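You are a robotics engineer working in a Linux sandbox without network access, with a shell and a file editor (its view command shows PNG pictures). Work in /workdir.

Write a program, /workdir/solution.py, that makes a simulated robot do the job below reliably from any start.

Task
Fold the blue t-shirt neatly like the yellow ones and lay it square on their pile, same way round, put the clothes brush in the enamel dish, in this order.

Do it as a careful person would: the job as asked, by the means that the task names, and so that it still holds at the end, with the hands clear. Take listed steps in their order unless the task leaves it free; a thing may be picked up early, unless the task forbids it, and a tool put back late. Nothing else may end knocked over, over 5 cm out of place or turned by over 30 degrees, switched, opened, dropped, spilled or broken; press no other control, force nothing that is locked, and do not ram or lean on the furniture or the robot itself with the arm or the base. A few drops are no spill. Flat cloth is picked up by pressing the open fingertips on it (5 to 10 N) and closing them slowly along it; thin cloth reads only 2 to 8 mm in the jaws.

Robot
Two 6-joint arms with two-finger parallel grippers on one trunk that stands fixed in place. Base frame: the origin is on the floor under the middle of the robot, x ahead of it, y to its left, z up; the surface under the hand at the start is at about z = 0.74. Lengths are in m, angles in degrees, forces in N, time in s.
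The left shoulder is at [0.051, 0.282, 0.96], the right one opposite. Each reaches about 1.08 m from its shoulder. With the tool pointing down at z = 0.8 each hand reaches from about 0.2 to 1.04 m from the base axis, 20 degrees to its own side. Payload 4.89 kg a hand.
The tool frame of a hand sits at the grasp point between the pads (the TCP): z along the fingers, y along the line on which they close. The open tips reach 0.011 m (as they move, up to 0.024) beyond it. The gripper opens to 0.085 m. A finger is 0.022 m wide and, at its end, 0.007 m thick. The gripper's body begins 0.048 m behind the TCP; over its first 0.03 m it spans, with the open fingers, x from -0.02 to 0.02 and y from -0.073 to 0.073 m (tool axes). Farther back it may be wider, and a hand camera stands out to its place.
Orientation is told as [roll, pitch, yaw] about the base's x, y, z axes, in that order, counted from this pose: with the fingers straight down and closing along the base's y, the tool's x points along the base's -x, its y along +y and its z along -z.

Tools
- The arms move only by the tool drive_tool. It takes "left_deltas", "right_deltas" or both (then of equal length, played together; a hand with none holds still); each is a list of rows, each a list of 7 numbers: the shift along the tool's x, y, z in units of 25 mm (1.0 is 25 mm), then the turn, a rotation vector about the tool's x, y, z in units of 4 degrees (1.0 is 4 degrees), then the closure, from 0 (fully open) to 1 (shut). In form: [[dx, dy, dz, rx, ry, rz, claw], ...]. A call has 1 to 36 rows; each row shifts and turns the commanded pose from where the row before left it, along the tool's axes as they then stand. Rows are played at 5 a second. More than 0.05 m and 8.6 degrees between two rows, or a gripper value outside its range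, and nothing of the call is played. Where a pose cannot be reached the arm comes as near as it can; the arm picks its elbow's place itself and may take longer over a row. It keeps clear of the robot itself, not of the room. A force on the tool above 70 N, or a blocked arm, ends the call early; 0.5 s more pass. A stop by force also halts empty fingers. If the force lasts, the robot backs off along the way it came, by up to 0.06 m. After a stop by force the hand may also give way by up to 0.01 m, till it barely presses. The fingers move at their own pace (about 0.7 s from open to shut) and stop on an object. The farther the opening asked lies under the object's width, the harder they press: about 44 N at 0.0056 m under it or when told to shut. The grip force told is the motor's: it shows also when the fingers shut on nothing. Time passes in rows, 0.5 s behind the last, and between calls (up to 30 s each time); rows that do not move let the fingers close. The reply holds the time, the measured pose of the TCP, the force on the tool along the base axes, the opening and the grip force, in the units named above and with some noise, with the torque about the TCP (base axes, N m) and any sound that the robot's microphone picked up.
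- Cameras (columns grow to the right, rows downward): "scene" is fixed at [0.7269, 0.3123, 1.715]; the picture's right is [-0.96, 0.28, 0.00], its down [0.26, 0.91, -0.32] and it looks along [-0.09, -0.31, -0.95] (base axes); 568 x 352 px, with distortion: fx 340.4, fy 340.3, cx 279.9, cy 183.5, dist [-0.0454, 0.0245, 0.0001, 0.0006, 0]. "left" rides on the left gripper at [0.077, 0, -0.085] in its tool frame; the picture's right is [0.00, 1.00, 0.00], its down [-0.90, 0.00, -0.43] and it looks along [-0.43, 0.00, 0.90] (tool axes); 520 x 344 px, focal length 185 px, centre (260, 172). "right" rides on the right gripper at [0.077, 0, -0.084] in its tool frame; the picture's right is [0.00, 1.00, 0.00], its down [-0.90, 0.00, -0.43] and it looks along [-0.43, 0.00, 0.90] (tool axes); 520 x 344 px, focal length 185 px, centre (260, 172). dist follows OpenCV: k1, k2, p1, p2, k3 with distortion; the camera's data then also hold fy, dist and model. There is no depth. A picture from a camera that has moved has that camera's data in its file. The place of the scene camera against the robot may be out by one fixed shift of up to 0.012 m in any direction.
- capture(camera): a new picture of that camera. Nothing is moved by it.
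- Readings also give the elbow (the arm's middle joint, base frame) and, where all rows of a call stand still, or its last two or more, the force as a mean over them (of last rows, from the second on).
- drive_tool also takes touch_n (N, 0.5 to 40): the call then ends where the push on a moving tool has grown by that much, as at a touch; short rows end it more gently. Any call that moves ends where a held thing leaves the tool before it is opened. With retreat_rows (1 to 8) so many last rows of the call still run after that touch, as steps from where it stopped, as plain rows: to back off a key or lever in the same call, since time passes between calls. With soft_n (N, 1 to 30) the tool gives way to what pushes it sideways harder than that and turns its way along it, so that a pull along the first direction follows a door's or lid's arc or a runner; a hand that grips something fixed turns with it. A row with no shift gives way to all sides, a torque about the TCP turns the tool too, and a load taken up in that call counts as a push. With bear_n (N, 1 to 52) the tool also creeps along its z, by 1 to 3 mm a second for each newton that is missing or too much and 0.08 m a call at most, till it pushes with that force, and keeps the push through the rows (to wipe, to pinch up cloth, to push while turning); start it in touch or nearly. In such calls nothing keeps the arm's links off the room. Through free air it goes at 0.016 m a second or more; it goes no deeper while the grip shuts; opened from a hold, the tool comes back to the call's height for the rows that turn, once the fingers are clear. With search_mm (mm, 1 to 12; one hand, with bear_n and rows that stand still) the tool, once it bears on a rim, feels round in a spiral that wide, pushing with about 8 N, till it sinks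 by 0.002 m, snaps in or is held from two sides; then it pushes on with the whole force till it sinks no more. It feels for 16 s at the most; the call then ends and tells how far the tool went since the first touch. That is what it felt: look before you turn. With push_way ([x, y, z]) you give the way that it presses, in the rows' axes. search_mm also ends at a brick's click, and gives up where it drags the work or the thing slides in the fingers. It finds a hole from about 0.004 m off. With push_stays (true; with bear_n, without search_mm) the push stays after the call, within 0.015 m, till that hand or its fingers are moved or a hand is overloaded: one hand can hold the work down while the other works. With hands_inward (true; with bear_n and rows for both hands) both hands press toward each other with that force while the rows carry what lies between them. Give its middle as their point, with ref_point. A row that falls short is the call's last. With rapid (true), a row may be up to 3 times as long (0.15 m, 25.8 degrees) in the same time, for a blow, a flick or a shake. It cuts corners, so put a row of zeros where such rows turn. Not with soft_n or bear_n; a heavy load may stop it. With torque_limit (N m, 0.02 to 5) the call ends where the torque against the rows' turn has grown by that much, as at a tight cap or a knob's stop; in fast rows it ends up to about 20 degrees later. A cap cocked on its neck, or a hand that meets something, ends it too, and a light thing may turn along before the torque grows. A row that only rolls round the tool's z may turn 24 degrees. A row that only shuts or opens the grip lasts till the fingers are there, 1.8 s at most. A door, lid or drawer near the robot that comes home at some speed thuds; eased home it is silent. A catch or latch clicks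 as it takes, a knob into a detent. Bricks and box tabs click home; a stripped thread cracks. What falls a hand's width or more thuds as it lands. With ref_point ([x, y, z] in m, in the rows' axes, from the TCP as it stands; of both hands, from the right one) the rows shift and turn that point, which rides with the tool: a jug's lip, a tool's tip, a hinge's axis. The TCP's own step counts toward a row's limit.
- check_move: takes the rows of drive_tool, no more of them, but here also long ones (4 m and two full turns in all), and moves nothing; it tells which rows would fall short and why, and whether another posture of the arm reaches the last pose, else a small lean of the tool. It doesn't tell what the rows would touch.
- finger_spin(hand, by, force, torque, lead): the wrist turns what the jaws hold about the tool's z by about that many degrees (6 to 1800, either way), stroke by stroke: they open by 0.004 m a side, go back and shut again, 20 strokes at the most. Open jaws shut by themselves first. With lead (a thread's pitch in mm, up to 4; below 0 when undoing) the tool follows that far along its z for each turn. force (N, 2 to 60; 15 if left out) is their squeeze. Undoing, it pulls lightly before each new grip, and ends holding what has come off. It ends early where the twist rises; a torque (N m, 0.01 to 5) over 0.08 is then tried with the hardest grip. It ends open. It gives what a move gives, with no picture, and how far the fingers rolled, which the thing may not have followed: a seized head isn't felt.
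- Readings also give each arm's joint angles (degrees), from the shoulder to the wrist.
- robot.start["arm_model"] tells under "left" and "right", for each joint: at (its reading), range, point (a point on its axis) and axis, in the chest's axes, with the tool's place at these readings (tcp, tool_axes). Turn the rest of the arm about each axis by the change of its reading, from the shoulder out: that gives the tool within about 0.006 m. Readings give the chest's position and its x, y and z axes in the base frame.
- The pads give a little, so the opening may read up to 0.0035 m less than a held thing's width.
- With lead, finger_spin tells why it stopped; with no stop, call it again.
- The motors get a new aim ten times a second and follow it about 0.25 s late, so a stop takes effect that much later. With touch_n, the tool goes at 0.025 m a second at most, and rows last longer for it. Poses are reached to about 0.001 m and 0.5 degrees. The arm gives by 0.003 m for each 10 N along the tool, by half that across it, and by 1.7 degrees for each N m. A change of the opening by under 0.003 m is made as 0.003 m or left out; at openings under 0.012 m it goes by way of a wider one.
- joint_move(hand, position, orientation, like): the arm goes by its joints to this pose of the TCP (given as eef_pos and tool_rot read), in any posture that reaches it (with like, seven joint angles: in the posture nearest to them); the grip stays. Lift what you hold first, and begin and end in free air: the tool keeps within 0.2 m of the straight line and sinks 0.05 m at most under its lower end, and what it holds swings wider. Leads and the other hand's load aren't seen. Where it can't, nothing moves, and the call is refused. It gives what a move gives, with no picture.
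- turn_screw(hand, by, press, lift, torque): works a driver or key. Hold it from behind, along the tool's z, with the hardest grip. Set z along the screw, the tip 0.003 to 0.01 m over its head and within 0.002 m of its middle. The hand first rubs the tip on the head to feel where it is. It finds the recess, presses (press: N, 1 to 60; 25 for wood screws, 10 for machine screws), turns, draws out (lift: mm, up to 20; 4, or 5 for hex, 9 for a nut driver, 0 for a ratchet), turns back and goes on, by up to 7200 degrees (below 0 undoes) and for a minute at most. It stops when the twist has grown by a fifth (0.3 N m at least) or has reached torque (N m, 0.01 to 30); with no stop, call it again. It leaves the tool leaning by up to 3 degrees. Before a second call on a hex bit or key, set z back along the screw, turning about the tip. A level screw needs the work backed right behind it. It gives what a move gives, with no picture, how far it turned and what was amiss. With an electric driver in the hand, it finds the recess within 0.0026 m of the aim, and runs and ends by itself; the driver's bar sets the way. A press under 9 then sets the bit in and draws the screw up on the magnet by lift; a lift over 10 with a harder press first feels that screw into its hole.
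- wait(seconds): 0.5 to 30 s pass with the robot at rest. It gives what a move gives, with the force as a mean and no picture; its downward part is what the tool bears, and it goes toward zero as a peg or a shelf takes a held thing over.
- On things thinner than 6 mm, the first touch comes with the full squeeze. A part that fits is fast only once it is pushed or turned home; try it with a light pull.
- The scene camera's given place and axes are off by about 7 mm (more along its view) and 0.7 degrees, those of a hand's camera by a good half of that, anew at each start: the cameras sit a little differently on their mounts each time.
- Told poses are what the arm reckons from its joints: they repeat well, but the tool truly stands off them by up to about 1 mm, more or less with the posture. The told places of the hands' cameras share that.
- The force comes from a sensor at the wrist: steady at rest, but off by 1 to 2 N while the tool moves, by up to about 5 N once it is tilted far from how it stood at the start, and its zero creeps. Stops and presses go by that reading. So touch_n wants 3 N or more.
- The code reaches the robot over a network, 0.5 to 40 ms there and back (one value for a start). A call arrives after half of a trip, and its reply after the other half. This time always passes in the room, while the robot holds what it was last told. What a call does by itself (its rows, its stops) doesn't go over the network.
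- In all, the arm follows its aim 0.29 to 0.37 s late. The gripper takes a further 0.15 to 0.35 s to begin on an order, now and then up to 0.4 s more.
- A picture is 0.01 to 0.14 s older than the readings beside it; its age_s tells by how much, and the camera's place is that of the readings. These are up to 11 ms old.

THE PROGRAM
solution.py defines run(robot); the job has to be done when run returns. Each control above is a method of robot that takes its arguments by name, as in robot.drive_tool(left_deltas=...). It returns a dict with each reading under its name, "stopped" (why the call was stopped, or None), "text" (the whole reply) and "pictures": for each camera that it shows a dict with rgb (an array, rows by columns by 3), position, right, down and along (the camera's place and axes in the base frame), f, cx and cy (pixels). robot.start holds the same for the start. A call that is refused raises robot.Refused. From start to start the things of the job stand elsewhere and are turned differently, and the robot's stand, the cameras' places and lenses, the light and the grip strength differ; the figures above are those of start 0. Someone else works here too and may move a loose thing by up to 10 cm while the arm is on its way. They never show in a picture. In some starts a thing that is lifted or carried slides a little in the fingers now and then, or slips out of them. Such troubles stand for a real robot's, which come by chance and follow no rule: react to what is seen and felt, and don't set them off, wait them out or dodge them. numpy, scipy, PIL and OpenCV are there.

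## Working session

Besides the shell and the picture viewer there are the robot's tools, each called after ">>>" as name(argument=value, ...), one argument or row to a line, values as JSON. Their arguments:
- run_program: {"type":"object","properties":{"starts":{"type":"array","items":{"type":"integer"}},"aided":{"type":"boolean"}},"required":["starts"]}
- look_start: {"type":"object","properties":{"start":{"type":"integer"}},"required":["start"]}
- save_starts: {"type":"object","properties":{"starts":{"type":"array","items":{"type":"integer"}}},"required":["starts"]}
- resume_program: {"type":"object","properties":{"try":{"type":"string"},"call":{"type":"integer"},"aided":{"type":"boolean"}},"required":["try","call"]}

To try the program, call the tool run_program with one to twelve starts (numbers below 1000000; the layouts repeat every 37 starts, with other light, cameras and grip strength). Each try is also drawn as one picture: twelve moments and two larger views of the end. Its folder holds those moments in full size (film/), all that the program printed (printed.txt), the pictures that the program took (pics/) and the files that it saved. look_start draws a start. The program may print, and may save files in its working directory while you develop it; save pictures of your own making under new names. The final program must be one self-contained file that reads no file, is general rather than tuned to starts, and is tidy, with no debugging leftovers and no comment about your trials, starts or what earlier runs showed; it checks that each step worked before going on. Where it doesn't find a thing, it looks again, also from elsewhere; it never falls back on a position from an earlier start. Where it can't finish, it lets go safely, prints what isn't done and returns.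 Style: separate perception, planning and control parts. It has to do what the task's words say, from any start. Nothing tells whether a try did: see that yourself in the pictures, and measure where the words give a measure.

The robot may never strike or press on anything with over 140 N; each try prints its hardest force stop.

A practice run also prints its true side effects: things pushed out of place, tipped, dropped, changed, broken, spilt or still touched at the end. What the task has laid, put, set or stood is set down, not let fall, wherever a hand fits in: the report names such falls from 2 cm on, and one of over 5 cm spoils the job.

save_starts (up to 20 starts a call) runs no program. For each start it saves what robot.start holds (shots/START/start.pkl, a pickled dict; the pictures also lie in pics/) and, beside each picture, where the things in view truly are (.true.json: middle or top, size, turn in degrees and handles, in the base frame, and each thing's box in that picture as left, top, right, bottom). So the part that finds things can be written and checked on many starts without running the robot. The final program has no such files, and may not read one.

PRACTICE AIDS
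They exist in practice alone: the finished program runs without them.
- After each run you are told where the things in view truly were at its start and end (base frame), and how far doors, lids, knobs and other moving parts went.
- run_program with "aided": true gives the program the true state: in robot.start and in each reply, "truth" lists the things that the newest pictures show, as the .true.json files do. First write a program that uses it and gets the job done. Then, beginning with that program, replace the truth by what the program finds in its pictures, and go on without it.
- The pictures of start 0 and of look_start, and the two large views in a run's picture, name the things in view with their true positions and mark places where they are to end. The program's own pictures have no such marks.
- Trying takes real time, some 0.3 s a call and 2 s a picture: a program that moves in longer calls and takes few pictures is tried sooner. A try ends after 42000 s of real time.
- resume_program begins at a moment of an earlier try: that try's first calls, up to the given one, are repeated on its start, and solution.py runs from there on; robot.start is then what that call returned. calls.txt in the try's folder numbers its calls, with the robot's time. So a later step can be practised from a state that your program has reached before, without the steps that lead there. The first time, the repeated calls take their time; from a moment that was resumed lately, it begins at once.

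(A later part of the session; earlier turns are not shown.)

```bash
cd /workdir && cat src/d_ctrl.py src/e_task.py dev/harness.py
```

```text
# ------------------------------------------------------------------------------- control

FREE_STEP = 0.045           # metres a row
CARRY_STEP = 0.025
TURN_STEP = np.radians(8.0)
GIVE = 0.0003               # metres that the arm yields along the tool for each newton
CLOTH_IN_JAWS = 0.0015


class Arms:
    """Both arms, moved through poses in the base frame."""

    def __init__(self, robot):
        self.robot = robot
        self.state = robot.start
        self.opening = {hand: self.width(hand) for hand in HANDS}

    def pose(self, hand):
        return Pose(np.array(self.state[hand + "_eef_pos"], float),
                    tool_axes(self.state[hand + "_tool_rot"]))

    def width(self, hand):
        return self.state[hand + "_grip_width"]

    def force(self, hand):
        return np.array(self.state[hand + "_force"], float)

    def commanded(self, hand):
        """The pose that the next rows count from: under a push it lies beyond the measured one."""
        pose = self.pose(hand)
        push = -self.force(hand) @ pose.axes[:, 2]
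        return pose.shifted(GIVE * push * pose.axes[:, 2]) if push > 4 else pose

    def play(self, steps, starts=None, **options):
        """Play for each hand a list of (pose, opening), a row each. Tells whether all were played."""
        count = max(len(rows) for rows in steps.values())
        for first in range(0, count, 36):
            deltas = {}
            for hand, rows in steps.items():
                last = starts[hand] if starts and not first else self.commanded(hand)
                deltas[hand + "_deltas"] = []
                for index in range(first, min(first + 36, count)):
                    pose, self.opening[hand] = rows[min(index, len(rows) - 1)]
                    shift = last.axes.T @ (pose.position - last.position) / 0.025
                    turn = Rotation.from_matrix(last.axes.T @ pose.axes).as_rotvec(degrees=True) / 4
                    closure = np.clip(1 - self.opening[hand] / FULL_OPENING, 0, 1)
                    deltas[hand + "_deltas"].append([*map(float, (*shift, *turn, closure))])
                    last = pose
            self.state = self.robot.drive_tool(**deltas, **options)
            if self.state["stopped"]:
                return False
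        return True

    def move(self, paths, step=FREE_STEP, opening=None, **options):
        """Lead the hands in step through their lists of poses."""
        last = {hand: self.commanded(hand) for hand in paths}
        steps = {hand: [] for hand in paths}
        for leg in range(max(len(path) for path in paths.values())):
            goals = {hand: path[min(leg, len(path) - 1)] for hand, path in paths.items()}
            shifts = {hand: goals[hand].position - last[hand].position for hand in paths}
            turns = {hand: Rotation.from_matrix(last[hand].axes.T @ goals[hand].axes).as_rotvec()
                     for hand in paths}
            count = int(np.ceil(max(1, *(np.linalg.norm(s) / step for s in shifts.values()),
                                    *(np.linalg.norm(t) / TURN_STEP for t in turns.values()))))
            for hand in paths:
                for share in np.arange(1, count + 1) / count:
                    axes = last[hand].axes @ Rotation.from_rotvec(share * turns[hand]).as_matrix()
                    steps[hand].append((Pose(last[hand].position + share * shifts[hand], axes),
                                        self.opening[hand] if opening is None else opening))
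            last = goals
        played = self.play(steps, **options)
        return played and all(self.is_at(hand, last[hand]) for hand in paths)

    def is_at(self, hand, pose):
        return np.linalg.norm(self.pose(hand).position - pose.position) < 0.01

    def go(self, paths, **options):
        """Move through free air; hands that hinder each other go one after the other."""
        if self.move(paths, **options):
            return
        for hand in 2 * list(paths):
            if not self.is_at(hand, paths[hand][-1]):
                self.move({hand: paths[hand][-1:]}, **options)
        if not all(self.is_at(hand, path[-1]) for hand, path in paths.items()):
            raise Unfinished("an arm did not get to its place")

    def set_opening(self, hands, opening, rows=2):
        self.play({hand: [(self.commanded(hand), opening)] * rows for hand in hands})

    def touch_down(self, hand, depth, force=4.0):
        """Lower the hand till it meets something. Tells whether it did."""
        self.move({hand: [self.pose(hand).shifted(-depth * UP)]}, step=0.005, touch_n=force)
        return bool(self.state["stopped"])

    def pinch(self, press, pinched):
        """Press the open fingertips on the cloth and shut them slowly along it."""
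        steps, starts = {}, {hand: self.pose(hand) for hand in press}
        for hand, start in starts.items():
            shift = pinched[hand].position - press[hand].position
            steps[hand] = [(start.shifted(share * shift), (1 - share) * PINCH_OPENING)
                           for share in (0, 0, 0, 0.15, 0.3, 0.45, 0.6, 0.75, 0.9, 1, 1)]
        self.play(steps, starts, bear_n=PINCH_FORCE)

    def holds_cloth(self, hand):
        return self.width(hand) >= CLOTH_IN_JAWS

    def let_go(self, hands, opening=0.025, rise=0.07):
        """Open a little and draw the fingers out along themselves, then upward."""
        self.set_opening(hands, opening)
        paths = {}
        for hand in hands:
            back = self.pose(hand).shifted(-0.03 * self.pose(hand).axes[:, 2])
            paths[hand] = [back, back.shifted(rise * UP)]
        self.move(paths, step=0.035)


class Eyes:
    """Takes pictures, and corrects the place of each hand's camera by its fingertips."""

    def __init__(self, robot, arms):
        self.robot, self.arms = robot, arms
        self.offsets = {hand: [] for hand in HANDS}

    def view(self, camera):
        picture = self.robot.capture(camera=camera)["pictures"][camera]
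        if camera not in HANDS:
            return View(picture, on_hand=False)
        axes, offsets = self.arms.pose(camera).axes, self.offsets[camera]
        if self.arms.width(camera) > FULL_OPENING - 0.001 and len(offsets) < 3:
            offset = mount_offset(View(picture, on_hand=True), axes)
            offsets += [] if offset is None else [offset]
        shift = axes @ np.median(offsets, axis=0) if offsets else 0.0
        return View(picture, on_hand=True, shift=shift)


# ---------------------------------------------------------------------------------- task

class Job:
    def __init__(self, robot):
        self.arms = Arms(robot)
        self.eyes = Eyes(robot, self.arms)
        chest = np.array(robot.start["chest position"])
        self.reach = {hand: Reach(robot.start["arm_model"][hand], chest) for hand in HANDS}
        self.table_z = TABLE_Z
        self.pile_z = TABLE_Z + 0.04
        self.shirt = self.pile = None

    def note(self, tag, *things):
        pass

    def look_at_cloth(self, heading):
        self.arms.go({"left": [self.reach["left"].look_pose(self.shirt.middle - [0.02, 0], self.table_z + LOOK_HEIGHT)],
                      "right": [self.reach["right"].look_pose(self.pile.middle + [0.03, 0], self.pile_z + 0.26)]},
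                     opening=FULL_OPENING)
        self.shirt = find_shirt(self.eyes.view("left"), self.table_z + 0.004, heading)
        self.pile = find_pile(self.eyes.view("right"), self.pile_z - 0.011)
        self.note("look", self.shirt, self.pile)

    def survey(self):
        scene = self.eyes.view("scene")
        self.shirt = find_shirt(scene, self.table_z)
        self.pile = find_pile(scene, self.pile_z) or find_pile(self.eyes.view("right"), self.pile_z)
        self.look_at_cloth(None)
        self.arms.go({"right": [Pose.at_tip(self.pile.middle, self.table_z + 0.08, hand_axes(0))]}, opening=0.02)
        if self.arms.touch_down("right", 0.08, 3.0):
            self.pile_z = self.arms.pose("right").tip[2]
        self.note("pile_z", self.pile_z)
        self.arms.go({"right": [self.arms.pose("right").shifted(0.1 * UP)]})

    def take(self, fold):
        arms = self.arms
        arms.go({hand: [pose.shifted(0.08 * UP)] for hand, pose in fold.press.items()}, opening=PINCH_OPENING)
        self.note("hover")
        arms.move({hand: [pose.shifted(0.004 * UP)] for hand, pose in fold.press.items()}, step=0.04)
        arms.pinch(fold.press, fold.pinched)
        self.note("pinched")

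    def carry_out(self, fold):
        arms = self.arms
        self.take(fold)
        arms.move(fold.lift, step=CARRY_STEP)
        self.note("lifted")
        arms.move(fold.lay, step=0.02)
        self.note("laid")
        arms.let_go(HANDS)

    def fold_sides(self):
        width = self.pile.width + SIZE_ALLOWANCE
        drag = np.clip(self.shirt.middle[1] - 0.15, 0.005, 0.06)
        self.carry_out(plan_side_fold(self.reach, self.shirt, -1, -width / 2 - 0.003, drag, self.table_z))
        self.look_at_cloth(self.shirt.frame.heading)
        line = width + 0.003 - self.shirt.width / 2
        self.carry_out(plan_side_fold(self.reach, self.shirt, 1, line, 0.0, self.table_z))
        self.look_at_cloth(self.shirt.frame.heading)

    def lay_on_pile(self):
        self.carry_out(plan_half_fold(self.reach, self.shirt, self.pile, self.table_z, self.pile_z))
        self.arms.go({"left": [self.reach["left"].look_pose(np.array([0.68, self.shirt.middle[1] + 0.25]), self.table_z + 0.33)],
                      "right": [self.reach["right"].look_pose(self.pile.middle + [0.03, 0], self.pile_z + 0.26)]},
                     opening=FULL_OPENING)
        view = self.eyes.view("right")
        self.packet = find_shirt(view, self.pile_z + 0.012, self.pile.frame.heading)
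        self.dish = find_dish(view, self.table_z)
        self.note("packet", self.packet, self.dish)

    def carry_brush(self, hand, brush, goal):
        arms = self.arms
        grip, over_grip, put, over_put = plan_brush_grip(self.reach[hand], [brush.frame, goal], self.table_z + 0.007)
        arms.go({hand: [over_grip]}, opening=FULL_OPENING)
        self.note("overbrush", find_brush(self.eyes.view(hand), self.table_z, brush.frame.origin))
        arms.move({hand: [grip.shifted(0.004 * UP)]}, opening=0.07)
        arms.set_opening([hand], 0.0, 3)
        arms.move({hand: [over_grip, over_put]})
        self.note("overput")
        arms.move({hand: [put.shifted(0.014 * UP)]})
        arms.touch_down(hand, 0.025)
        arms.let_go([hand], opening=0.055)

    def put_brush_away(self):
        brush = find_brush(self.eyes.view("left"), self.table_z)
        self.note("brush", brush)
        spot = Frame(self.shirt.frame.world(0.13, 0), 0.0)
        self.carry_brush("left", brush, spot)
        watch = Pose(np.append(self.dish.frame.origin + [-0.12, 0.33], self.table_z + 0.22), hand_axes(-np.pi / 2, (-np.pi / 2, 10)))
        self.arms.go({"left": [self.reach["left"].look_pose(np.array([0.62, spot.origin[1] + 0.33]), self.table_z + 0.3)],
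                      "right": [self.reach["right"].look_pose(spot.origin, self.table_z + 0.2)]}, opening=FULL_OPENING)
        brush = find_brush(self.eyes.view("right"), self.table_z)
        self.note("brush", brush)
        self.carry_brush("right", brush, Frame(self.dish.frame.origin, wrap(self.dish.frame.heading, np.pi / 2)))
        self.arms.go({"right": [self.reach["right"].look_pose(self.pile.middle + [0.08, 0], self.pile_z + 0.26)]}, opening=FULL_OPENING)
        self.note("end")


def run(robot):
    job = Job(robot)
    job.survey()
    job.fold_sides()
    job.lay_on_pile()
    job.put_brush_away()


# ---- dev harness
import time as _t, sys as _s, traceback as _tb
_LOG=[]
def _log(*a):
    with open('log.txt','a') as f: print(*a,file=f)
def _fmt(x):
    if isinstance(x,Garment): return f"G(o={x.frame.origin.round(4)} hd={np.degrees(wrap(x.frame.heading)):.1f} w={x.width:.4f} l={x.length:.4f} tp={x.taper:.3f} L={x.reach(1):.3f} R={x.reach(-1):.3f} whole={x.whole})"
    if isinstance(x,Thing): return f"T(o={x.frame.origin.round(4)} hd={np.degrees(wrap(x.frame.heading)):.1f} {x.whole})"
    return str(x)
class _Spy:
    def __init__(s,r): s._r=r; s.start=r.start; s.Refused=r.Refused; s.t0=_t.time(); s.n=0; s.truth=None
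    def __getattr__(s,k):
        def call(**kw):
            L=getattr(s._r,k)(**kw); s.n+=1
            if L.get('truth'): s.truth=L['truth']
            if k!='capture' and 'clock' in L:
                n=max([len(v) for a,v in kw.items() if a.endswith('deltas')] or [0])
                extra=[l for l in L['text'].split('\n') if not l.startswith(('left_','right_','chest','clock','left joints','right joints'))]
                _log(f"#{s.n} {k} n={n} {[a[0] if a.endswith('deltas') else (a,v) for a,v in kw.items()]} t={L['clock']} rt={_t.time()-s.t0:.0f}",*[f"{h[0]}{L[h+'_eef_pos']} F{L[h+'_force']} w{L[h+'_grip_width']} g{L[h+'_grasp_force']}" for h in HANDS],*(['!!']+extra if extra else []))
            return L
        return call
def _note(self,tag,*things):
    r=self.arms.robot
    for c in _SHOTS.get(tag,()): r.capture(camera=c)
    _log('==',tag,f'(call {r.n})',*map(_fmt,things))
    t=r.truth; t=(t if isinstance(t,list) else t['things']) if t else []
    for x in t:
        if 'blue' in x['name'] and (tag in _SHOTS or tag in('look','packet')): _log('   truth',{k:v for k,v in x.items() if k in('own_corners','top_z','neck','corners')})
_SHOTS={'lifted':('left','right','scene'),'laid':('left','right'),'pinched':('left','right'),'end':('right','scene'),'overput':('left','right','scene'),'hover':('left','right'),'packet':('left','scene')}
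Job.note=_note
_run=run
def run(robot):
    V=_VAR.get(robot.start['left_eef_pos'][0],{}); globals().update(V); _log(V)
    try: _run(_Spy(robot))
    except Exception: _log(_tb.format_exc()); print(_tb.format_exc()[-300:])
```

```bash
cd /workdir && cat src/b_perc.py
```

```text
# ---------------------------------------------------------------------------- perception

CELL = 0.002
MAP_X = np.arange(0.35, 1.25, CELL)
MAP_Y = np.arange(-0.65, 0.90, CELL)
GRIPPER_IN_PICTURE = np.array([
    (-260, 172), (-260, 150), (-180, 86), (-135, 76), (-84, 22), (-58, 22), (-52, 55), (-74, 112),
    (-60, 128), (-50, 112), (50, 112), (60, 128), (74, 112), (52, 55), (58, 22), (84, 22),
    (135, 76), (180, 86), (260, 150), (260, 172)]) / 185.0


def sample(image, pixels):
    """Values of a one-channel image at (column, row) places."""
    return ndimage.map_coordinates(image, [pixels[..., 1] - 0.5, pixels[..., 0] - 0.5],
                                   order=1, mode="nearest")


def cell_points(mask):
    return np.column_stack([MAP_X[rows], MAP_Y[columns]])


def blobs(mask, least_area):
    """The filled connected parts of a map mask, largest first."""
    mask = cv2.morphologyEx(mask.astype(np.uint8), cv2.MORPH_OPEN, np.ones((3, 3), np.uint8))
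    contours = cv2.findContours(mask, cv2.RETR_EXTERNAL, cv2.CHAIN_APPROX_SIMPLE)[0]
    return [cv2.drawContours(np.zeros_like(mask), [contour], -1, 1, -1) > 0
            for contour in sorted(contours, key=cv2.contourArea, reverse=True)
            if cv2.contourArea(contour) * CELL ** 2 >= least_area]


class View:
    """One picture with its camera."""

    def __init__(self, picture, on_hand, shift=0.0):
        self.rgb = np.asarray(picture["rgb"], np.float32)
        self.on_hand = on_hand
        self.position = np.asarray(picture["position"], float) + shift
        self.axes = np.array([picture["right"], picture["down"], picture["along"]], float)
        self.focal = np.array([picture["f"], picture.get("fy", picture["f"])], float)
        self.centre = np.array([picture["cx"], picture["cy"]], float)
        self.dist = picture.get("dist")
        self.free = np.ones(self.rgb.shape[:2], np.float32)
        if on_hand:
            hidden = GRIPPER_IN_PICTURE * self.focal + self.centre
            cv2.fillPoly(self.free, [hidden.round().astype(np.int32)], 0)

    def project(self, points):
        seen = (np.asarray(points) - self.position) @ self.axes.T
        depth = np.maximum(seen[..., 2], 1e-3)
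        x, y = seen[..., 0] / depth, seen[..., 1] / depth
        if self.dist is not None:
            k1, k2, p1, p2, k3 = self.dist
            r2 = np.minimum(x * x + y * y, 4.0)
            radial = 1 + r2 * (k1 + r2 * (k2 + r2 * k3))
            x, y = (x * radial + 2 * p1 * x * y + p2 * (r2 + 2 * x * x),
                    y * radial + 2 * p2 * x * y + p1 * (r2 + 2 * y * y))
        return np.stack([x, y], -1) * self.focal + self.centre

    def map_of(self, z):
        """The picture as a map of the level plane at height z, and the cells that it shows."""
        x, y = np.meshgrid(MAP_X, MAP_Y, indexing="ij")
        pixels = (self.project(np.stack([x, y, np.full_like(x, z)], -1)) - 0.5).astype(np.float32)
        colours = cv2.remap(self.rgb, pixels, None, cv2.INTER_LINEAR)
        return colours, cv2.remap(self.free, pixels, None, cv2.INTER_LINEAR) > 0.99


def mount_offset(view, axes):
    """How far a hand camera sits off its told place (tool axes), from the open fingertips."""
    brightness = np.log(cv2.GaussianBlur(view.rgb.max(2), (0, 0), 1.0) + 25)
    x, inner, outer, z = FINGER_HALF_WIDTH, FULL_OPENING / 2, FULL_OPENING / 2 + 0.007, 0.011
    corners = np.array([(x, outer, z), (x, inner, z), (-x, inner, z), (-x, inner, z - 0.025)])
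    steps = np.linspace(0.15, 0.85, 6)[:, None]
    to_camera = view.axes @ axes

    def in_picture(points):
        seen = points @ to_camera.T
        return seen[..., :2] / seen[..., 2:] * view.focal + view.centre

    points, normals = [], []
    for side in (1, -1):
        outline = corners * [1, side, 1] - CAMERA_MOUNT
        for a, b in zip(outline, outline[1:]):
            along = in_picture(b) - in_picture(a)
            points.append(a + steps * (b - a))
            normals += [side * np.array([-along[1], along[0]]) / np.hypot(*along)] * len(steps)
    points, normals = np.vstack(points), 1.5 * np.array(normals)

    def contrast(offset):
        pixels = in_picture(points - offset[..., None, :])
        step = sample(brightness, pixels + normals) - sample(brightness, pixels - normals)
        return np.tanh(step / 0.6).mean(-1)

    span = np.linspace(-0.009, 0.009, 15)
    grid = np.stack(np.meshgrid(span, span, span), -1).reshape(-1, 3)
    best = grid[contrast(grid).argmax()]
    fine = best + grid / 6
    scores = contrast(fine)
    return fine[scores.argmax()] if scores.max() > 0.4 else None


class TopView:
    """A level plane as a camera shows it, with colours told against the table's own."""

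    def __init__(self, view, z):
        colours, self.shown = view.map_of(z)
        logs = np.log(colours + 8)
        red, green, blue = np.moveaxis(logs, -1, 0)
        wood = self.shown & (red - green > 0.15) & (green - blue > 0.1) & (green - blue < 0.7)
        if wood.sum() > 100:
            logs -= np.median(logs[wood], axis=0)
        self.red, self.green, self.blue = np.moveaxis(logs, -1, 0)

    def blue_cells(self):
        blueness = self.blue - self.red
        core = (blueness > 1.2) & (self.blue - self.green > 0.55) & (self.blue > -0.3) & self.shown
        core = ndimage.binary_opening(core, iterations=1)
        return ndimage.binary_dilation(core, iterations=3) & (blueness > 0.8) & self.shown

    def yellow_cells(self):
        return (self.green - self.blue > 0.33) & (self.green - self.red > 0.06) & self.shown

    def white_cells(self):
        blueness = self.blue - self.red
        return (blueness > 0.3) & (blueness < 1.1) & (self.red > -0.2) & self.shown

    def wood_cells(self):
        return (np.abs(self.blue - self.red - 0.05) < 0.25) & (np.abs(self.green - self.red) < 0.16)


def fully_shown(mask, shown):
    return not (ndimage.binary_dilation(mask, iterations=2) & ~shown).any()


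def fit_line(along, across):
    """Slope and offset of a straight line through most of the points."""
    keep = np.ones(len(along), bool)
    for _ in range(4):
        slope, offset = np.polyfit(along[keep], across[keep], 1)
        error = np.abs(across - slope * along - offset)
        keep = error <= max(np.percentile(error, 70), CELL)
    return slope, offset


def edge_line(along, across, low, high, side):
    """The line fitted to a blob's greatest (side 1) or least (-1) 'across' from low to high."""
    inside = (along >= low) & (along <= high)
    bins = ((along[inside] - low) / (2 * CELL)).astype(int)
    used = np.unique(bins)
    edge = side * (np.array(ndimage.maximum(side * across[inside], bins, used)) + CELL / 2)
    return fit_line(low + (used + 0.5) * 2 * CELL, edge)


@dataclass
class Garment:
    """A garment's outline. Its frame lies on the middle of the lower edge, headed to the collar."""
    frame: Frame
    points: np.ndarray
    width: float
    length: float
    taper: float
    whole: bool

    @property
    def middle(self):
        return self.frame.world(self.length / 2, 0)

    def top_at(self, v):
        u, across = self.frame.local(self.points).T
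        near = np.abs(across - v) < 0.006
        return u[near].max() if near.any() else 0.0

    def reach(self, side):
        """How far it spreads to the left (1) or the right (-1), sleeve included."""
        return (side * self.frame.local(self.points)[:, 1]).max()


def measure_garment(mask, shown, heading, straight):
    """Fit the lower edge, and the sides over the share 'straight' of the length."""
    points = cell_points(mask)
    frame = Frame(points.mean(0), heading)
    for _ in range(3):
        u, v = frame.local(points).T
        low, length = np.percentile(u, 0.2), np.ptp(u)
        left, right = (edge_line(u, v, low + 0.12 * length, low + straight * length, side)
                       for side in (1, -1))
        width = np.polyval(np.subtract(left, right), low + straight * length / 2)
        slope, offset = np.add(left, right) / 2
        centre = slope * low + offset
        foot = np.polyval(edge_line(v, u, centre - 0.35 * width, centre + 0.35 * width, -1), centre)
        frame = Frame(frame.world(foot, slope * foot + offset), frame.heading + np.arctan(slope))
    length = np.percentile(frame.local(points)[:, 0], 99.9) + CELL
    return Garment(frame, points, width, length, left[0] - right[0], fully_shown(mask, shown))


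def box_of(mask):
    """Middle, side lengths and heading (of the first side) of the least box round a mask."""
    centre, size, angle = cv2.minAreaRect(cell_points(mask).astype(np.float32))
    return np.array(centre), np.array(size) + CELL, np.radians(angle)


def open_heading(mask):
    """The way from hem to collar of a spread shirt: along its mirror line, toward the sleeves."""
    points = cell_points(mask)[::5]
    points -= points.mean(0)
    centre = cell_points(mask).mean(0)

    def symmetry(angle):
        normal = unit(angle + np.pi / 2)
        mirrored = centre + points - 2 * np.outer(points @ normal, normal)
        cells = (mirrored - [MAP_X[0], MAP_Y[0]]) / CELL
        return ndimage.map_coordinates(mask.astype(np.uint8), cells.T, order=0).mean()

    heading = max(np.radians(np.arange(-90, 90, 2.0)), key=symmetry)
    u, v = Frame(np.zeros(2), heading).local(points).T
    return heading if np.ptp(v[u > 0]) > np.ptp(v[u < -0.05]) else heading + np.pi


def find_shirt(view, z, heading=None):
    top = TopView(view, z)
    found = blobs(top.blue_cells(), 0.012)
    if not found:
        return None
    heading = open_heading(found[0]) if heading is None else heading
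    return measure_garment(found[0], top.shown, heading, 0.5)


def find_pile(view, z):
    """The top folded shirt; its collar end is the one whose edge is not straight."""
    top = TopView(view, z)
    found = blobs(top.yellow_cells(), 0.012)
    if not found:
        return None
    _, size, angle = box_of(found[0])
    heading = angle if size[0] > size[1] else angle + np.pi / 2
    ways = [measure_garment(found[0], top.shown, heading + turn, 0.8) for turn in (0, np.pi)]

    def collar_dip(pile):
        tips = [max(pile.top_at(side * v) for v in (0.04, 0.05, 0.06)) for side in (1, -1)]
        return np.mean(tips) - pile.top_at(0)

    return max(ways, key=collar_dip)


@dataclass
class Thing:
    frame: Frame
    whole: bool = True


def find_dish(view, table_z):
    """The white, square, hand-sized thing on the table."""
    top = TopView(view, table_z + DISH_HEIGHT)
    for mask in blobs(top.white_cells(), 0.009):
        centre, size, angle = box_of(mask)
        if 0.11 < size.min() and size.max() < 0.17 and mask.sum() * CELL ** 2 > 0.85 * size.prod():
            return Thing(Frame(centre, angle), fully_shown(mask, top.shown))
    return None


def brush_patches():
    """Sample points (u, v) on the brush's back: its face, and just in and outside each edge."""
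    half_length, half_width = BRUSH_SIZE[:2] / 2
    along, across = np.linspace(-0.036, 0.036, 10), np.linspace(-0.01, 0.01, 4)
    face = np.stack(np.meshgrid(along, across), -1).reshape(-1, 2)
    edges = []
    for side in (1, -1):
        edges.append([np.column_stack([along, np.full(10, side * (half_width + gap))])
                      for gap in (-0.003, 0.003)])
        edges.append([np.column_stack([np.full(4, side * (half_length + gap)), across])
                      for gap in (-0.003, 0.003)])
    return face, edges


def find_brush(view, table_z, near=None, within=0.16):
    """The pale wooden back of the brush: an oblong of its size that stands out on all sides."""
    top = TopView(view, table_z + BRUSH_SIZE[2] - 0.002)
    light = cv2.GaussianBlur(top.red + top.green, (0, 0), 0.7) / 2
    wood = (top.wood_cells() & top.shown).astype(np.float32)
    face, edges = brush_patches()
    corner = np.array([MAP_X[0], MAP_Y[0]])

    def score(poses):
        def read(image, patch):
            cos, sin = np.cos(poses[:, 2:]), np.sin(poses[:, 2:])
            x = poses[:, :1] + cos * patch[:, 0] - sin * patch[:, 1] - corner[0]
            y = poses[:, 1:2] + sin * patch[:, 0] + cos * patch[:, 1] - corner[1]
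            return ndimage.map_coordinates(image, [x / CELL, y / CELL], order=1)

        steps = np.array([np.tanh((read(light, inner) - read(light, outer)) / 0.25).mean(1)
                          for inner, outer in edges])
        on_face = read(light, face)
        return ((steps.mean(0) + steps.min(0)) / 2 - 2 * on_face.std(1)
                - 2 * (1 - read(wood, face).mean(1)) + np.minimum(on_face.mean(1), 0))

    standing_out = cv2.morphologyEx(light, cv2.MORPH_TOPHAT, np.ones((25, 25), np.uint8))
    likely = cv2.blur(wood * (standing_out > 0.08) * (light > -0.1), (9, 9)) > 0.85
    lattice = np.zeros_like(likely)
    lattice[::2, ::2] = True
    seeds = cell_points(likely & lattice)
    if near is not None:
        seeds = seeds[np.linalg.norm(seeds - near, axis=1) < within]
    if not len(seeds):
        return None
    headings = np.radians(np.arange(0, 180, 10))
    poses = np.column_stack([np.repeat(seeds, len(headings), 0), np.tile(headings, len(seeds))])
    span = np.linspace(-1, 1, 7)
    nudges = np.stack(np.meshgrid(span, span, span), -1).reshape(-1, 3)
    for size in (1.0, 0.3):
        poses = poses[score(poses).argmax()] + size * nudges * [0.004, 0.004, 0.12]
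    scores = score(poses)
    x, y, heading = poses[scores.argmax()]
    return Thing(Frame(np.array([x, y]), heading), scores.max()) if scores.max() > 0.45 else None
```

>>> run_program(
  starts=[0,2,4,6,11,13,14,31],
  aided=true,
)

```text
start 0: the program ran to its end; ended at 112 s after 95 calls; force stops 0; side effects: none; picture: runs/006_start0/film.png
truly, at the start (base frame, m): blue t-shirt middle [0.776, 0.09, 0.742], its own corners (two of the hem, then the upper outer ends) [[0.545, 0.257, 0.742], [0.545, -0.076, 0.742], [0.891, -0.162, 0.743], [0.891, 0.342, 0.743]], the middle of its top edge [0.979, 0.09, 0.742], 100% lying open; clothes brush middle [0.68, 0.33, 0.755], turned -124.0 degrees; enamel dish top [0.9, -0.29, 0.744], turned -90.0 degrees; folded yellow t-shirt middle [0.655, -0.301, 0.771], turned -88.0 degrees; folded yellow t-shirt middle [0.666, -0.308, 0.75], turned -91.0 degrees
truly, at the end (base frame, m): blue t-shirt middle [0.642, -0.3, 0.795], its own corners (two of the hem, then the upper outer ends) [[0.719, -0.247, 0.79], [0.714, -0.331, 0.793], [0.701, -0.286, 0.791], [0.711, -0.291, 0.792]], the middle of its top edge [0.757, -0.301, 0.783], 31% lying open; clothes brush middle [0.795, -0.098, 0.755], turned -98.0 degrees; enamel dish top [0.9, -0.291, 0.744], turned -90.0 degrees; folded yellow t-shirt middle [0.666, -0.308, 0.75], turned -91.0 degrees; enamel dish middle [0.9, -0.291, 0.75], turned -90.0 degrees; peanut sweet middle [0.64, 0.625, 0.749], turned -87.0 degrees; coconut bar middle [0.76, 0.625, 0.749], turned -87.0 degrees
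truly, parts that move: green mailer right inner wall turns from 90 (shut) to 0 (open) degrees: 0 at the start, 0 to 0 on the way, 0 at the end

start 2: the program ran to its end; ended at 30 s after 30 calls; force stops 0; side effects: none; picture: runs/006_start2/film.png
truly, at the start (base frame, m): blue t-shirt middle [0.776, 0.24, 0.742], its own corners (two of the hem, then the upper outer ends) [[0.545, 0.407, 0.742], [0.545, 0.074, 0.742], [0.891, -0.012, 0.743], [0.891, 0.492, 0.743]], the middle of its top edge [0.979, 0.24, 0.742], 100% lying open; clothes brush middle [0.667, 0.588, 0.755], turned -170.0 degrees; enamel dish top [0.9, -0.14, 0.744], turned -90.0 degrees; folded yellow t-shirt middle [0.659, -0.123, 0.771], turned -95.0 degrees; folded yellow t-shirt middle [0.668, -0.136, 0.75], turned -98.0 degrees
truly, at the end (base frame, m): blue t-shirt middle [0.775, 0.29, 0.747], its own corners (two of the hem, then the upper outer ends) [[0.545, 0.407, 0.742], [0.551, 0.207, 0.742], [0.893, 0.151, 0.741], [0.893, 0.49, 0.742]], the middle of its top edge [0.976, 0.236, 0.742], 67% lying open; clothes brush middle [0.667, 0.588, 0.755], turned -170.0 degrees; enamel dish top [0.9, -0.14, 0.744], turned -90.0 degrees; peanut sweet middle [0.64, 0.775, 0.749], turned -87.0 degrees; coconut bar middle [0.76, 0.775, 0.749], turned -87.0 degrees
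fold.press.items()}, opening=PINCH_OPENING)
    ~~~~~~~^^^^^^^^^^^^^^^^^^^^^^^^^^^^^^^^^^^^^^^^^^^^^^^^^^^^^^^^^^^^^^^^^^^^^^^^^^^^^^^^^^^^^^^^^^^^^^^
  File "solution.py", line 618, in go
    raise Unfinished("an arm did not get to its place")
<run_path>.Unfinished: an arm did not get to its place

start 4: the program ran to its end; ended at 104 s after 95 calls; force stops 0; side effects: none; picture: runs/006_start4/film.png
truly, at the start (base frame, m): blue t-shirt middle [0.826, 0.14, 0.742], its own corners (two of the hem, then the upper outer ends) [[0.595, 0.307, 0.742], [0.595, -0.026, 0.742], [0.941, -0.112, 0.743], [0.941, 0.392, 0.743]], the middle of its top edge [1.029, 0.14, 0.742], 100% lying open; clothes brush middle [0.795, 0.445, 0.755], turned -151.0 degrees; enamel dish top [0.95, -0.24, 0.744], turned -90.0 degrees; folded yellow t-shirt middle [0.712, -0.203, 0.771], turned -90.0 degrees; folded yellow t-shirt middle [0.723, -0.212, 0.75], turned -93.0 degrees; peanut sweet middle [0.69, 0.675, 0.749], turned -87.0 degrees; green mailer right front ear middle [0.629, 0.876, 0.741], turned to -0.0 degrees (shut 90.0, open 0.0)
truly, at the end (base frame, m): blue t-shirt middle [0.699, -0.2, 0.795], its own corners (two of the hem, then the upper outer ends) [[0.787, -0.14, 0.79], [0.782, -0.251, 0.79], [0.742, -0.189, 0.789], [0.773, -0.196, 0.784]], the middle of its top edge [0.812, -0.199, 0.783], 31% lying open; clothes brush middle [0.949, -0.241, 0.759], turned -90.0 degrees; enamel dish top [0.95, -0.24, 0.744], turned -90.0 degrees; folded yellow t-shirt middle [0.712, -0.203, 0.771], turned -90.0 degrees; folded yellow t-shirt middle [0.723, -0.212, 0.75], turned -93.0 degrees; enamel dish middle [0.95, -0.24, 0.75], turned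 -90.0 degrees; peanut sweet middle [0.69, 0.675, 0.749], turned -87.0 degrees; coconut bar middle [0.81, 0.675, 0.749], turned -87.0 degrees
truly, parts that move: green mailer right front ear turns from 90 (shut) to 0 (open) degrees: -0 at the start, -0 to -0 on the way, -0 at the end; green mailer right inner wall turns from 90 (shut) to 0 (open) degrees: 0 at the start, 0 to 0 on the way, 0 at the end; green mailer right wall top turns from 90 (shut) to 0 (open) degrees: 0 at the start, 0 to 0 on the way, 0 at the end; green mailer right outer wall turns from 90 (shut) to 0 (open) degrees: -0 at the start, -0 to -0 on the way, -0 at the end; green mailer right back ear turns from 90 (shut) to 0 (open) degrees: 0 at the start, 0 to 0 on the way, 0 at the end

start 6: the program ran to its end; ended at 106 s after 95 calls; force stops 0; side effects: none; picture: runs/006_start6/film.png
truly, at the start (base frame, m): blue t-shirt middle [0.776, 0.09, 0.742], its own corners (two of the hem, then the upper outer ends) [[0.545, 0.257, 0.742], [0.545, -0.076, 0.742], [0.891, -0.162, 0.743], [0.891, 0.342, 0.743]], the middle of its top edge [0.979, 0.09, 0.742], 100% lying open; clothes brush middle [0.693, 0.279, 0.755], turned -90.0 degrees; enamel dish top [0.9, -0.29, 0.744], turned -90.0 degrees; folded yellow t-shirt middle [0.658, -0.235, 0.771], turned -95.0 degrees; folded yellow t-shirt middle [0.667, -0.248, 0.75], turned -97.0 degrees; peanut sweet middle [0.64, 0.625, 0.749], turned -87.0 degrees; coconut bar middle [0.76, 0.625, 0.749], turned -87.0 degrees
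truly, at the end (base frame, m): blue t-shirt middle [0.638, -0.231, 0.794], its own corners (two of the hem, then the upper outer ends) [[0.722, -0.195, 0.795], [0.718, -0.304, 0.789], [0.699, -0.234, 0.786], [0.712, -0.219, 0.789]], the middle of its top edge [0.751, -0.23, 0.783], 31% lying open; clothes brush middle [0.898, -0.293, 0.759], turned -90.0 degrees; enamel dish top [0.9, -0.29, 0.744], turned -90.0 degrees; folded yellow t-shirt middle [0.658, -0.235, 0.771], turned -95.0 degrees; folded yellow t-shirt middle [0.667, -0.248, 0.75], turned -97.0 degrees; enamel dish middle [0.9, -0.29, 0.75], turned -90.0 degrees; peanut sweet middle [0.64, 0.625, 0.749], turned -87.0 degrees; coconut bar middle [0.76, 0.625, 0.749], turned -87.0 degrees; green mailer right inner wall middle [0.661, 0.753, 0.741], turned to 0.0 degrees (shut 90.0, open 0.0)
truly, parts that move: green mailer right inner wall turns from 90 (shut) to 0 (open) degrees: 0 at the start, 0 to 0 on the way, 0 at the end

start 11: the program ran to its end; ended at 90 s after 80 calls; force stops 0; side effects: none; picture: runs/006_start11/film.png
truly, at the start (base frame, m): blue t-shirt middle [0.776, 0.14, 0.742], its own corners (two of the hem, then the upper outer ends) [[0.545, 0.307, 0.742], [0.545, -0.026, 0.742], [0.891, -0.112, 0.743], [0.891, 0.392, 0.743]], the middle of its top edge [0.979, 0.14, 0.742], 100% lying open; clothes brush middle [0.657, 0.487, 0.755], turned 100.0 degrees; enamel dish top [0.9, -0.24, 0.744], turned -90.0 degrees; folded yellow t-shirt middle [0.666, -0.218, 0.771], turned -82.0 degrees; folded yellow t-shirt middle [0.68, -0.22, 0.75], turned -85.0 degrees; peanut sweet middle [0.64, 0.675, 0.749], turned -87.0 degrees; coconut bar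 middle [0.76, 0.675, 0.749], turned -87.0 degrees; green mailer right inner wall middle [0.661, 0.803, 0.741], turned to 0.0 degrees (shut 90.0, open 0.0); green mailer right wall top middle [0.661, 0.835, 0.741], turned to 0.0 degrees (shut 90.0, open 0.0)
truly, at the end (base frame, m): blue t-shirt middle [0.654, -0.216, 0.794], its own corners (two of the hem, then the upper outer ends) [[0.738, -0.157, 0.789], [0.747, -0.25, 0.796], [0.702, -0.201, 0.787], [0.72, -0.221, 0.791]], the middle of its top edge [0.769, -0.198, 0.783], 31% lying open; clothes brush middle [0.646, 0.523, 0.757], turned 103.0 degrees; enamel dish top [0.9, -0.24, 0.744], turned -90.0 degrees; peanut sweet middle [0.64, 0.675, 0.749], turned -87.0 degrees; coconut bar middle [0.76, 0.675, 0.749], turned -87.0 degrees; folded yellow t-shirt middle [0.666, -0.218, 0.771], turned -82.0 degrees; folded yellow t-shirt middle [0.68, -0.22, 0.75], turned -85.0 degrees
truly, parts that move: green mailer right inner wall turns from 90 (shut) to 0 (open) degrees: 0 at the start, 0 to 0 on the way, 0 at the end; green mailer right wall top turns from 90 (shut) to 0 (open) degrees: 0 at the start, 0 to 0 on the way, 0 at the end; green mailer right outer wall turns from 90 (shut) to 0 (open) degrees: -0 at the start, -0 to -0 on the way, -0 at the end; green mailer right front ear turns from 90 (shut) to 0 (open) degrees: -0 at the start, -0 to -0 on the way, -0 at the end; green mailer right back ear turns from 90 (shut) to 0 (open) degrees: 0 at the start, 0 to 0 on the way, 0 at the end; green mailer right lid wing turns from 90 (shut) to 0 (open) degrees: 0 at the start, 0 to 0 on the way, 0 at the end
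le "solution.py", line 741, in carry_brush
    grip, over_grip, put, over_put = plan_brush_grip(self.reach[hand], [brush.frame, goal], self.table_z + 0.007)
                                                                        ^^^^^^^^^^^
AttributeError: 'NoneType' object has no attribute 'frame'

start 13: the program ran to its end; ended at 109 s after 95 calls; force stops 0; side effects: none; picture: runs/006_start13/film.png
truly, at the start (base frame, m): blue t-shirt middle [0.776, 0.19, 0.742], its own corners (two of the hem, then the upper outer ends) [[0.545, 0.357, 0.742], [0.545, 0.024, 0.742], [0.891, -0.062, 0.743], [0.891, 0.442, 0.743]], the middle of its top edge [0.979, 0.19, 0.742], 100% lying open; clothes brush middle [0.686, 0.395, 0.755], turned -106.0 degrees; enamel dish top [0.9, -0.19, 0.744], turned -90.0 degrees; folded yellow t-shirt middle [0.658, -0.185, 0.771], turned -94.0 degrees; folded yellow t-shirt middle [0.667, -0.198, 0.75], turned -97.0 degrees
truly, at the end (base frame, m): blue t-shirt middle [0.646, -0.183, 0.795], its own corners (two of the hem, then the upper outer ends) [[0.747, -0.142, 0.789], [0.725, -0.242, 0.798], [0.704, -0.198, 0.787], [0.697, -0.2, 0.8]], the middle of its top edge [0.755, -0.183, 0.783], 29% lying open; clothes brush middle [0.903, -0.19, 0.759], turned -90.0 degrees; enamel dish top [0.9, -0.19, 0.744], turned -90.0 degrees; folded yellow t-shirt middle [0.658, -0.185, 0.771], turned -94.0 degrees; folded yellow t-shirt middle [0.667, -0.198, 0.75], turned -97.0 degrees; enamel dish middle [0.9, -0.19, 0.75], turned -90.0 degrees; peanut sweet middle [0.64, 0.725, 0.749], turned -87.0 degrees; coconut bar middle [0.76, 0.725, 0.749], turned -87.0 degrees

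start 14: the program ran to its end; ended at 104 s after 95 calls; force stops 0; side effects: none; picture: runs/006_start14/film.png
truly, at the start (base frame, m): blue t-shirt middle [0.776, 0.09, 0.742], its own corners (two of the hem, then the upper outer ends) [[0.545, 0.257, 0.742], [0.545, -0.076, 0.742], [0.891, -0.162, 0.743], [0.891, 0.342, 0.743]], the middle of its top edge [0.979, 0.09, 0.742], 100% lying open; clothes brush middle [0.687, 0.393, 0.755], turned -172.0 degrees; enamel dish top [0.9, -0.29, 0.744], turned -90.0 degrees; folded yellow t-shirt middle [0.655, -0.31, 0.771], turned -85.0 degrees; folded yellow t-shirt middle [0.669, -0.315, 0.75], turned -88.0 degrees; peanut sweet middle [0.64, 0.625, 0.749], turned -87.0 degrees; coconut bar middle [0.76, 0.625, 0.749], turned -87.0 degrees; enamel dish middle [0.9, -0.29, 0.75], turned -90.0 degrees
truly, at the end (base frame, m): blue t-shirt middle [0.64, -0.312, 0.793], its own corners (two of the hem, then the upper outer ends) [[0.726, -0.23, 0.786], [0.73, -0.393, 0.801], [0.694, -0.305, 0.786], [0.703, -0.317, 0.791]], the middle of its top edge [0.753, -0.305, 0.783], 31% lying open; clothes brush middle [0.9, -0.29, 0.759], turned -90.0 degrees; enamel dish top [0.9, -0.29, 0.744], turned -90.0 degrees; folded yellow t-shirt middle [0.655, -0.31, 0.771], turned -85.0 degrees; folded yellow t-shirt middle [0.669, -0.315, 0.75], turned -88.0 degrees; enamel dish middle [0.9, -0.29, 0.75], turned -90.0 degrees; peanut sweet middle [0.64, 0.625, 0.749], turned -87.0 degrees; coconut bar middle [0.76, 0.625, 0.749], turned -87.0 degrees
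truly, parts that move: green mailer right inner wall turns from 90 (shut) to 0 (open) degrees: 0 at the start, 0 to 0 on the way, 0 at the end; green mailer right wall top turns from 90 (shut) to 0 (open) degrees: 0 at the start, 0 to 0 on the way, 0 at the end; green mailer right outer wall turns from 90 (shut) to 0 (open) degrees: -0 at the start, -0 to -0 on the way, -0 at the end; green mailer right back ear turns from 90 (shut) to 0 (open) degrees: 0 at the start, 0 to 0 on the way, 0 at the end

start 31: the program ran to its end; ended at 107 s after 95 calls; force stops 0; side effects: clothes brush was let fall 3 cm into its place; picture: runs/006_start31/film.png
truly, at the start (base frame, m): blue t-shirt middle [0.776, 0.14, 0.742], its own corners (two of the hem, then the upper outer ends) [[0.545, 0.307, 0.742], [0.545, -0.026, 0.742], [0.891, -0.112, 0.743], [0.891, 0.392, 0.743]], the middle of its top edge [0.979, 0.14, 0.742], 100% lying open; clothes brush middle [0.751, 0.411, 0.755], turned 62.0 degrees; enamel dish top [0.9, -0.24, 0.744], turned -90.0 degrees; folded yellow t-shirt middle [0.665, -0.259, 0.771], turned -97.0 degrees; folded yellow t-shirt middle [0.674, -0.274, 0.75], turned -100.0 degrees; peanut sweet middle [0.64, 0.675, 0.749], turned -87.0 degrees
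truly, at the end (base frame, m): blue t-shirt middle [0.656, -0.253, 0.794], its own corners (two of the hem, then the upper outer ends) [[0.757, -0.207, 0.786], [0.732, -0.335, 0.789], [0.709, -0.253, 0.787], [0.729, -0.257, 0.79]], the middle of its top edge [0.766, -0.268, 0.783], 31% lying open; clothes brush middle [0.678, 0.129, 0.755], turned 101.0 degrees; enamel dish top [0.9, -0.247, 0.744], turned -90.0 degrees; folded yellow t-shirt middle [0.674, -0.274, 0.75], turned -100.0 degrees; enamel dish middle [0.9, -0.247, 0.75], turned -90.0 degrees; peanut sweet middle [0.64, 0.675, 0.749], turned -87.0 degrees; coconut bar middle [0.76, 0.675, 0.749], turned -87.0 degrees
truly, parts that move: green mailer right inner wall turns from 90 (shut) to 0 (open) degrees: 0 at the start, 0 to 0 on the way, 0 at the end; green mailer right wall top turns from 90 (shut) to 0 (open) degrees: 0 at the start, 0 to 0 on the way, 0 at the end
```

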